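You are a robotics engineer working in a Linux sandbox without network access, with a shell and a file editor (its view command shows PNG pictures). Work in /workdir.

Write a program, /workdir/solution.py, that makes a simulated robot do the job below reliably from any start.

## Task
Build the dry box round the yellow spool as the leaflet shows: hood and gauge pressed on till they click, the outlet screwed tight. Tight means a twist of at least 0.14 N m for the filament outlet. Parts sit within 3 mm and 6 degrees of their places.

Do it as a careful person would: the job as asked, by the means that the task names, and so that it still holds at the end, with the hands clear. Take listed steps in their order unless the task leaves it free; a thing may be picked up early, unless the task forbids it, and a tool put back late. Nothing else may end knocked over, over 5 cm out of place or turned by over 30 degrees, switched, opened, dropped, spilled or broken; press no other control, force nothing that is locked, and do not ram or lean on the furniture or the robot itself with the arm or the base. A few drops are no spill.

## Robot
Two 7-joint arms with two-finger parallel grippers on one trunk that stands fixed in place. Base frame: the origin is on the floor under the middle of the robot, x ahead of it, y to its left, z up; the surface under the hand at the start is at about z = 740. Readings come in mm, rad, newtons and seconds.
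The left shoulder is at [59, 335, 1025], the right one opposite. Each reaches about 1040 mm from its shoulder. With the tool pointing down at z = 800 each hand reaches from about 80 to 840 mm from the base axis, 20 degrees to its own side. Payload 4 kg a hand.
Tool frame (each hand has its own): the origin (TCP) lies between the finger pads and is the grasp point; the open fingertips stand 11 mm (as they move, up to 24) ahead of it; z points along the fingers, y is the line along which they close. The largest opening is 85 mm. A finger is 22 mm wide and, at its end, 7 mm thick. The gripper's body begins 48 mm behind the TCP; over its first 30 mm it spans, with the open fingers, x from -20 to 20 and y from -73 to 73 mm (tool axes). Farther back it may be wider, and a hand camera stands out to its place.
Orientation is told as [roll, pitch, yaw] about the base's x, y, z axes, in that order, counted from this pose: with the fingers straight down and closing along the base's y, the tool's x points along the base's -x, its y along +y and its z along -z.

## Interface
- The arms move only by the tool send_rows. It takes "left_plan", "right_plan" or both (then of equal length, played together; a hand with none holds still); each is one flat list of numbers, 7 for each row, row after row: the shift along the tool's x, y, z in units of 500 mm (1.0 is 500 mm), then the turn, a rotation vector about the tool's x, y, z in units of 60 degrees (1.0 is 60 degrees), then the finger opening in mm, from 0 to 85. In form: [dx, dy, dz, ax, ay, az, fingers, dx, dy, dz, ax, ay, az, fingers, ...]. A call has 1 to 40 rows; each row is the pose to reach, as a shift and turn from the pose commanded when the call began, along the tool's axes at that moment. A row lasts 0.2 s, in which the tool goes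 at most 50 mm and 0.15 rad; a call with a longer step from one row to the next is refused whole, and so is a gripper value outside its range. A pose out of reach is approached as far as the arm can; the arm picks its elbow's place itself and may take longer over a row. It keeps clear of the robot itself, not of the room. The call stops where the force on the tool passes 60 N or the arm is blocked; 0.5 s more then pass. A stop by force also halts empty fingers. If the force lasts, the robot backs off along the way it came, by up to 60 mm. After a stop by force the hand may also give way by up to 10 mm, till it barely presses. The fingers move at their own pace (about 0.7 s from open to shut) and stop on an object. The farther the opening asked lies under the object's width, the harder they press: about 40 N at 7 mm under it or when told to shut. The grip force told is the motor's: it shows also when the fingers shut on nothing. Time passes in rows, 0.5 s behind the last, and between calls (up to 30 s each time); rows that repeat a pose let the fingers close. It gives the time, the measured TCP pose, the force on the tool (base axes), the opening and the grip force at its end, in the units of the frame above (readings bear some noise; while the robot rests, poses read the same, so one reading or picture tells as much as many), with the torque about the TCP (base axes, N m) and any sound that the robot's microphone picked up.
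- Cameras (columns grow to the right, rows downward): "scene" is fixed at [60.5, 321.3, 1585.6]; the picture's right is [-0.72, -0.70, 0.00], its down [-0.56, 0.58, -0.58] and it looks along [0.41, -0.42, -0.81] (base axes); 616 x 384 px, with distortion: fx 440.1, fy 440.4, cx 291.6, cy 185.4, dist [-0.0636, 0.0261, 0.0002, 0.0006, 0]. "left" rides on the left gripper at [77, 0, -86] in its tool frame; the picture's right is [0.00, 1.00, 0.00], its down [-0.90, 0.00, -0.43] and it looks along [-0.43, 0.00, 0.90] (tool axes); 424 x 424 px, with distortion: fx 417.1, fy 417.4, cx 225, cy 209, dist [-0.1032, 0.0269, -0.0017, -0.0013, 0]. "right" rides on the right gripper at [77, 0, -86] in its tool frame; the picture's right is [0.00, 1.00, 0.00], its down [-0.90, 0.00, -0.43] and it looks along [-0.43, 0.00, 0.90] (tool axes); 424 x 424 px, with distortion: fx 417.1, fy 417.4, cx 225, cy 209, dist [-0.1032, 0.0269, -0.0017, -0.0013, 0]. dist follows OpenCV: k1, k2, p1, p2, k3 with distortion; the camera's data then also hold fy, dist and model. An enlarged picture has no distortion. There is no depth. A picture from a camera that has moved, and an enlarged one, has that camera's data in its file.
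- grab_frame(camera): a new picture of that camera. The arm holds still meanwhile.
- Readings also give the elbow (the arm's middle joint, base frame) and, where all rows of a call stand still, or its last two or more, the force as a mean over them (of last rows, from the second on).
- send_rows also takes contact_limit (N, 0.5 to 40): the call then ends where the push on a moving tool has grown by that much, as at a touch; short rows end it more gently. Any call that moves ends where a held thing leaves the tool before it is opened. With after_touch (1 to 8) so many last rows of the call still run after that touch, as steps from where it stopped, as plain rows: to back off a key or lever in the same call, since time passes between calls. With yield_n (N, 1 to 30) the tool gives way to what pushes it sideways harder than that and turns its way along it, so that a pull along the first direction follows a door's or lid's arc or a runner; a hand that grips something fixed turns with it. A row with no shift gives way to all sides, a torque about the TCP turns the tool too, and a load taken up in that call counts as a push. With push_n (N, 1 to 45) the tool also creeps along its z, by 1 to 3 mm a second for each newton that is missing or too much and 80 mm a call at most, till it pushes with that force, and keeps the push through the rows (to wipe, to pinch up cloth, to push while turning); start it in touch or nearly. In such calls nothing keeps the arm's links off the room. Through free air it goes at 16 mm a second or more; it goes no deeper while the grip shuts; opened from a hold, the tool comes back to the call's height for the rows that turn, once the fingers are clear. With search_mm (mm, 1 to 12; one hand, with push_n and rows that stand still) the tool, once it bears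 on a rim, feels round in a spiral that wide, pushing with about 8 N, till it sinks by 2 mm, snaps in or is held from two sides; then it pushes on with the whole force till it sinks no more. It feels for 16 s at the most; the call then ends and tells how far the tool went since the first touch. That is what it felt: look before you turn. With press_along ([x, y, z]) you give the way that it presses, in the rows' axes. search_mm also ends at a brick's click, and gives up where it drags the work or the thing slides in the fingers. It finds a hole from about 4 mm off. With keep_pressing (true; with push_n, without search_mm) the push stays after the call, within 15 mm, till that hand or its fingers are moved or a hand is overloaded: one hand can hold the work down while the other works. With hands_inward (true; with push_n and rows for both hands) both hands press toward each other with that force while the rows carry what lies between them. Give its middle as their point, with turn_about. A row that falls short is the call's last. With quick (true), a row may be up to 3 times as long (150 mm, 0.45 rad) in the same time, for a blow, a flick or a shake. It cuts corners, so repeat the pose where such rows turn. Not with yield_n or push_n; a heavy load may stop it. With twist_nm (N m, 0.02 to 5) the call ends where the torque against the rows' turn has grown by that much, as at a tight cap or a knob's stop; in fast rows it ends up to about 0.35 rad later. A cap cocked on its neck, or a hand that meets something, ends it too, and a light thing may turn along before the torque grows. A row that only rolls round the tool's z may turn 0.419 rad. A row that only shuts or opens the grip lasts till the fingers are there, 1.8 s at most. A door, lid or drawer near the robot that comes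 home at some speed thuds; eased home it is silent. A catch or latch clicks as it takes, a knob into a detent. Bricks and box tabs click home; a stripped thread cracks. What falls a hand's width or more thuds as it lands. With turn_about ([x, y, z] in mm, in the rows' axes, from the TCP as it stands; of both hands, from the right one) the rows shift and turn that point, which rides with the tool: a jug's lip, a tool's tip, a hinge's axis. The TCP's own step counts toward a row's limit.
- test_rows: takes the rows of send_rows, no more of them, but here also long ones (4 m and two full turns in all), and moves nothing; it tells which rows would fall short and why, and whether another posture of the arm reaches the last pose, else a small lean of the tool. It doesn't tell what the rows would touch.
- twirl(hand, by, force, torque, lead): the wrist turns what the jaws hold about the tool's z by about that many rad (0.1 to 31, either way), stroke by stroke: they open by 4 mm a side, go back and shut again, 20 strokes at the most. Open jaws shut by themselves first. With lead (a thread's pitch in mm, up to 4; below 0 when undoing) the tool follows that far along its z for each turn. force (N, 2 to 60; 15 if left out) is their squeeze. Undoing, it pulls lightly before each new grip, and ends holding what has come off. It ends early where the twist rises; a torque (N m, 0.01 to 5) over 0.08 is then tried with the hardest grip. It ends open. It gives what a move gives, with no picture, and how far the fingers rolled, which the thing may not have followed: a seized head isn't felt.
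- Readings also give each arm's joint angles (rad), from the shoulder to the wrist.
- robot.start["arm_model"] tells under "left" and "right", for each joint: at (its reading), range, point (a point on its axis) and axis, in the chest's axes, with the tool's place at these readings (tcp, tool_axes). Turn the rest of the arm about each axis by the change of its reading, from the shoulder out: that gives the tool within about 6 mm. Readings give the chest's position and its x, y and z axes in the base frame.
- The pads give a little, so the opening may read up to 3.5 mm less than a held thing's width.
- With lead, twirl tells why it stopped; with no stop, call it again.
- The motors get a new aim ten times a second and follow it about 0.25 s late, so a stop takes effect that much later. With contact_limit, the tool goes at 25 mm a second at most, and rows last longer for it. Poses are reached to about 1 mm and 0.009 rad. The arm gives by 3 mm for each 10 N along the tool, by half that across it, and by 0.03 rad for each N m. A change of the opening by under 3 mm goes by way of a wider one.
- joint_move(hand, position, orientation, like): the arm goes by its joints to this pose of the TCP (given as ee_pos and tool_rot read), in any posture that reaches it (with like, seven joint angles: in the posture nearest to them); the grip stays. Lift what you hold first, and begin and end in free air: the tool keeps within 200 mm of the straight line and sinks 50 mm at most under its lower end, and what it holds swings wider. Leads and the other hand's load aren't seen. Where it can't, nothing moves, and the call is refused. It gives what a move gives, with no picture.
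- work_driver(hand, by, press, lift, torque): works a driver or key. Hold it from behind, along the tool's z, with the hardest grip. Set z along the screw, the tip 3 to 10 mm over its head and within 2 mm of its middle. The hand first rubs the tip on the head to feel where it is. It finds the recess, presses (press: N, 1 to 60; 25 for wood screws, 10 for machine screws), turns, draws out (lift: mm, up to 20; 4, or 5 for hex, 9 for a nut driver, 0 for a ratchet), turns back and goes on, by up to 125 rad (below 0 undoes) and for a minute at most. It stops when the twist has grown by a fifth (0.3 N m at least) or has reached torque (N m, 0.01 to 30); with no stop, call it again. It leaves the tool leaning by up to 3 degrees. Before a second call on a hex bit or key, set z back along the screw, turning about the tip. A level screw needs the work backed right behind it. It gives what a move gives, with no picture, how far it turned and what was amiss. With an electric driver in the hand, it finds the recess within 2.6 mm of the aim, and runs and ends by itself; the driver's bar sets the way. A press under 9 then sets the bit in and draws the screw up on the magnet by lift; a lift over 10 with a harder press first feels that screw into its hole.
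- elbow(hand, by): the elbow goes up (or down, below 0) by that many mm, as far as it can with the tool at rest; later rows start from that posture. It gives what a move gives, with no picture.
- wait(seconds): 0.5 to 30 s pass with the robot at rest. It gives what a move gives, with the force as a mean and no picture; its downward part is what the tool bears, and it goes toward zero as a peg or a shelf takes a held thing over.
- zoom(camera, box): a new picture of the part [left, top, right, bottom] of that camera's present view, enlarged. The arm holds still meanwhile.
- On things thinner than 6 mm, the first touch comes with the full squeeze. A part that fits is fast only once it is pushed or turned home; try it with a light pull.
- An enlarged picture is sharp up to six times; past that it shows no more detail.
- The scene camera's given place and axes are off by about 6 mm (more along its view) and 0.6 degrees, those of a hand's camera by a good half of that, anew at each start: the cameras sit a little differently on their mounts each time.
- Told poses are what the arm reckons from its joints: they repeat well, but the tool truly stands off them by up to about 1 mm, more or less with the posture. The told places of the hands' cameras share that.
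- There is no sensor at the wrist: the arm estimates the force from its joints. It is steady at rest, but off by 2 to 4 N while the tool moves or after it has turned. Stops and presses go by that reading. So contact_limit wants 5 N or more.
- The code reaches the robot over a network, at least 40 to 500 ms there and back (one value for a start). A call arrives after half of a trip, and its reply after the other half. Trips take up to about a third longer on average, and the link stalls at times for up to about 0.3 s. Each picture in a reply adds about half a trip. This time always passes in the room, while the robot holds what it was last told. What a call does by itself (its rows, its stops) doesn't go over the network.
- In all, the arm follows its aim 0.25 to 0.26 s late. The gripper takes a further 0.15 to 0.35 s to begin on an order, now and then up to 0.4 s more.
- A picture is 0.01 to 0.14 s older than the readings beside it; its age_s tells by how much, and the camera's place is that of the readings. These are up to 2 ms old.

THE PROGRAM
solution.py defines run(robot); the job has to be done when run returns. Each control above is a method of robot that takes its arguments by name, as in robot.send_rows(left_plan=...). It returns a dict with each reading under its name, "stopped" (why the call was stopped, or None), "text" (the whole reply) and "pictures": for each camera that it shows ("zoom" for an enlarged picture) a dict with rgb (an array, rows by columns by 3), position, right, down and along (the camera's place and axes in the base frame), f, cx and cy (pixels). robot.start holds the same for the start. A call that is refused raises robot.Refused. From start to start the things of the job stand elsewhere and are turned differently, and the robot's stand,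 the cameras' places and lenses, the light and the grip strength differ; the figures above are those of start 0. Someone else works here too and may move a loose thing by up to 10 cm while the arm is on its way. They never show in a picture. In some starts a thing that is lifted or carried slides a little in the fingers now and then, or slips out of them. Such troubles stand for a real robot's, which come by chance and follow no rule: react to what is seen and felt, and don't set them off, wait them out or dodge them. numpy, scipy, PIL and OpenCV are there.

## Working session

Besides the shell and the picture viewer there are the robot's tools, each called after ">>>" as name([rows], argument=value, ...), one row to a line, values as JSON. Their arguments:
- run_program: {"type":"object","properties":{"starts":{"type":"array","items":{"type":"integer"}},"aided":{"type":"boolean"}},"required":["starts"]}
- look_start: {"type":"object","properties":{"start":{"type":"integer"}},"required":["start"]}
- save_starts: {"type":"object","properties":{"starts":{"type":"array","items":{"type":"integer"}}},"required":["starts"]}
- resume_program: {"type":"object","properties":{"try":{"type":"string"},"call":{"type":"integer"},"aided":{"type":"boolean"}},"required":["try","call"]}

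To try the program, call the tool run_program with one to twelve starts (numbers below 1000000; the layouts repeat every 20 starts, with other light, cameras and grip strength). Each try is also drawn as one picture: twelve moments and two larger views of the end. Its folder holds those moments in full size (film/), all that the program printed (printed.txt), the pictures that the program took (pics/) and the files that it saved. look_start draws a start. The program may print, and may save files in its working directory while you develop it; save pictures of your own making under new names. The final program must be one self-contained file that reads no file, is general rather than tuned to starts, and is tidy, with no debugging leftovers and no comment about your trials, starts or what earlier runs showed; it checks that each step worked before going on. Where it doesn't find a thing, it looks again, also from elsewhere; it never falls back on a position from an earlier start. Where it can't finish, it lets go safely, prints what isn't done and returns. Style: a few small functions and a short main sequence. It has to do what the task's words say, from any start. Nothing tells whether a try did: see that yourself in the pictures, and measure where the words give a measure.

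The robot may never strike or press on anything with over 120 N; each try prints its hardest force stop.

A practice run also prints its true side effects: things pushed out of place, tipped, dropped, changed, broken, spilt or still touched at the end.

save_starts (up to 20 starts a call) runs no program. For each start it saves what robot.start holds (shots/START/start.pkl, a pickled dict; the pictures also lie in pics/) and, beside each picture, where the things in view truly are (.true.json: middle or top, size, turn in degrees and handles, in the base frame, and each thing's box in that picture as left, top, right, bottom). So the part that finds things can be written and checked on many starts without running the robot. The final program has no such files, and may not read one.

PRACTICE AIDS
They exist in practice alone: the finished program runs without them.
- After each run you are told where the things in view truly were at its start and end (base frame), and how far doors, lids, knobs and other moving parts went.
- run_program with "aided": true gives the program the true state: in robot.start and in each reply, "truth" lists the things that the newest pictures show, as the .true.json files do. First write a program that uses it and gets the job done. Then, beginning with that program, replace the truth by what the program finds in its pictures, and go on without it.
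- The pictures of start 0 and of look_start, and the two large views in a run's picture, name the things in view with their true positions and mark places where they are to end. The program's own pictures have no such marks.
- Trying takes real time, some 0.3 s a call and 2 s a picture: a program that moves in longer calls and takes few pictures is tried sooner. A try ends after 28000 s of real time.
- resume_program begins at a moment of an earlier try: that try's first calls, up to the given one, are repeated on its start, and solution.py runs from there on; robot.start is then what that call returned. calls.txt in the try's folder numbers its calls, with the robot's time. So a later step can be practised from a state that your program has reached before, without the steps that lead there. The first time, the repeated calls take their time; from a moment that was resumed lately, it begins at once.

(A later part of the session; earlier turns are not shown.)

View /tmp/m.png

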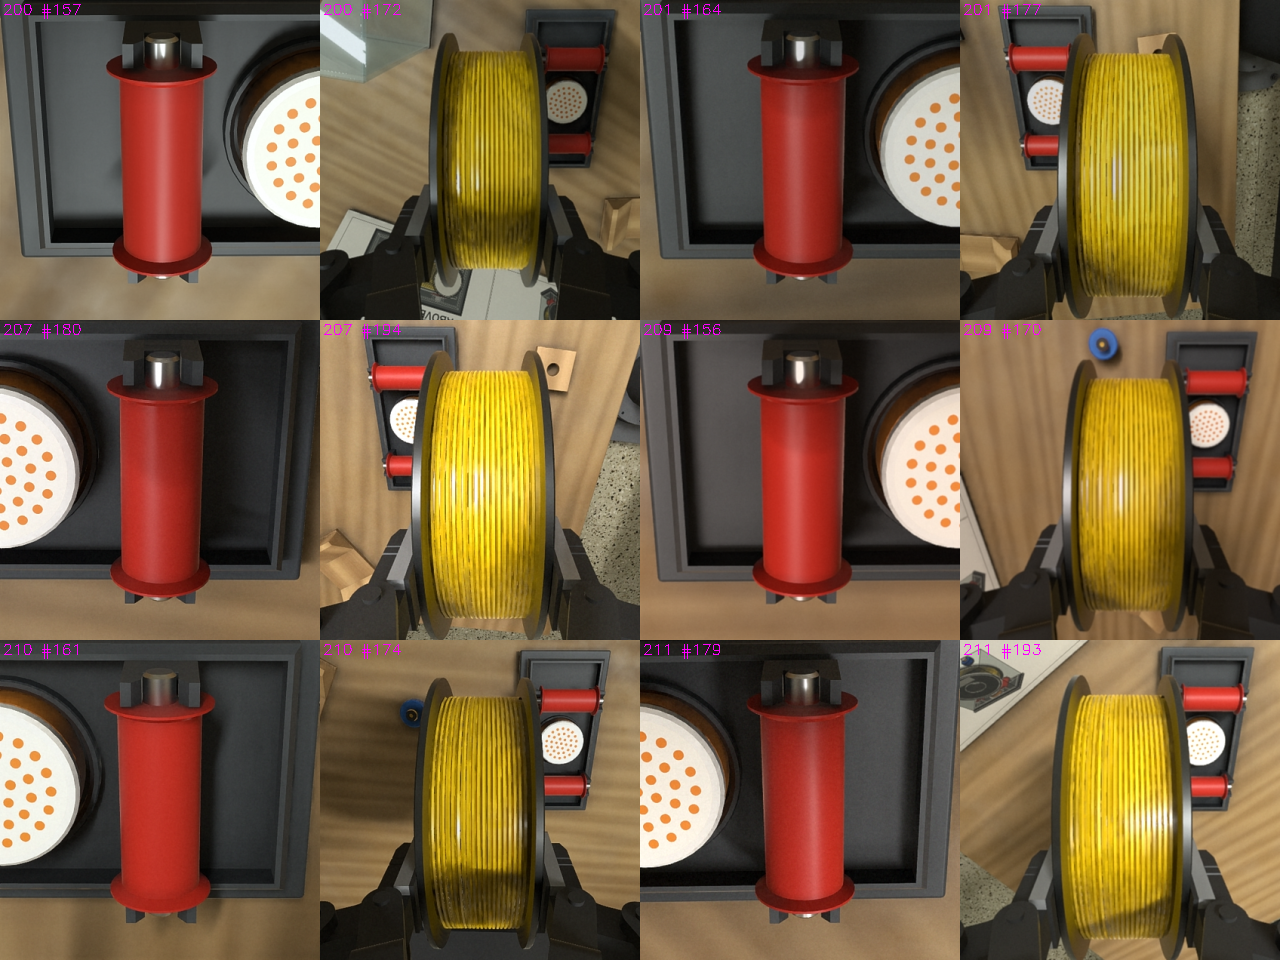

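```bash
cd /workdir; cmp solution.py runs/068_start219/solution.py && cmp solution.py runs/067_start200/solution.py && echo "identical to tested"; grep -nE "open\(|imread|imwrite|pickle|truth|np\.load|np\.save|^import|^from|^TIGHT" solution.py
```

```text
identical to tested
7:from contextlib import suppress
8:from dataclasses import dataclass, field, replace
9:from itertools import chain, product
10:from operator import itemgetter
12:import cv2
13:import numpy as np
14:from numpy.linalg import inv, norm
15:from scipy.ndimage import map_coordinates
16:from scipy.spatial.transform import Rotation
20:TIGHT = 0.2  # N m: the twist that the outlet is given, well above the 0.14 asked for
```

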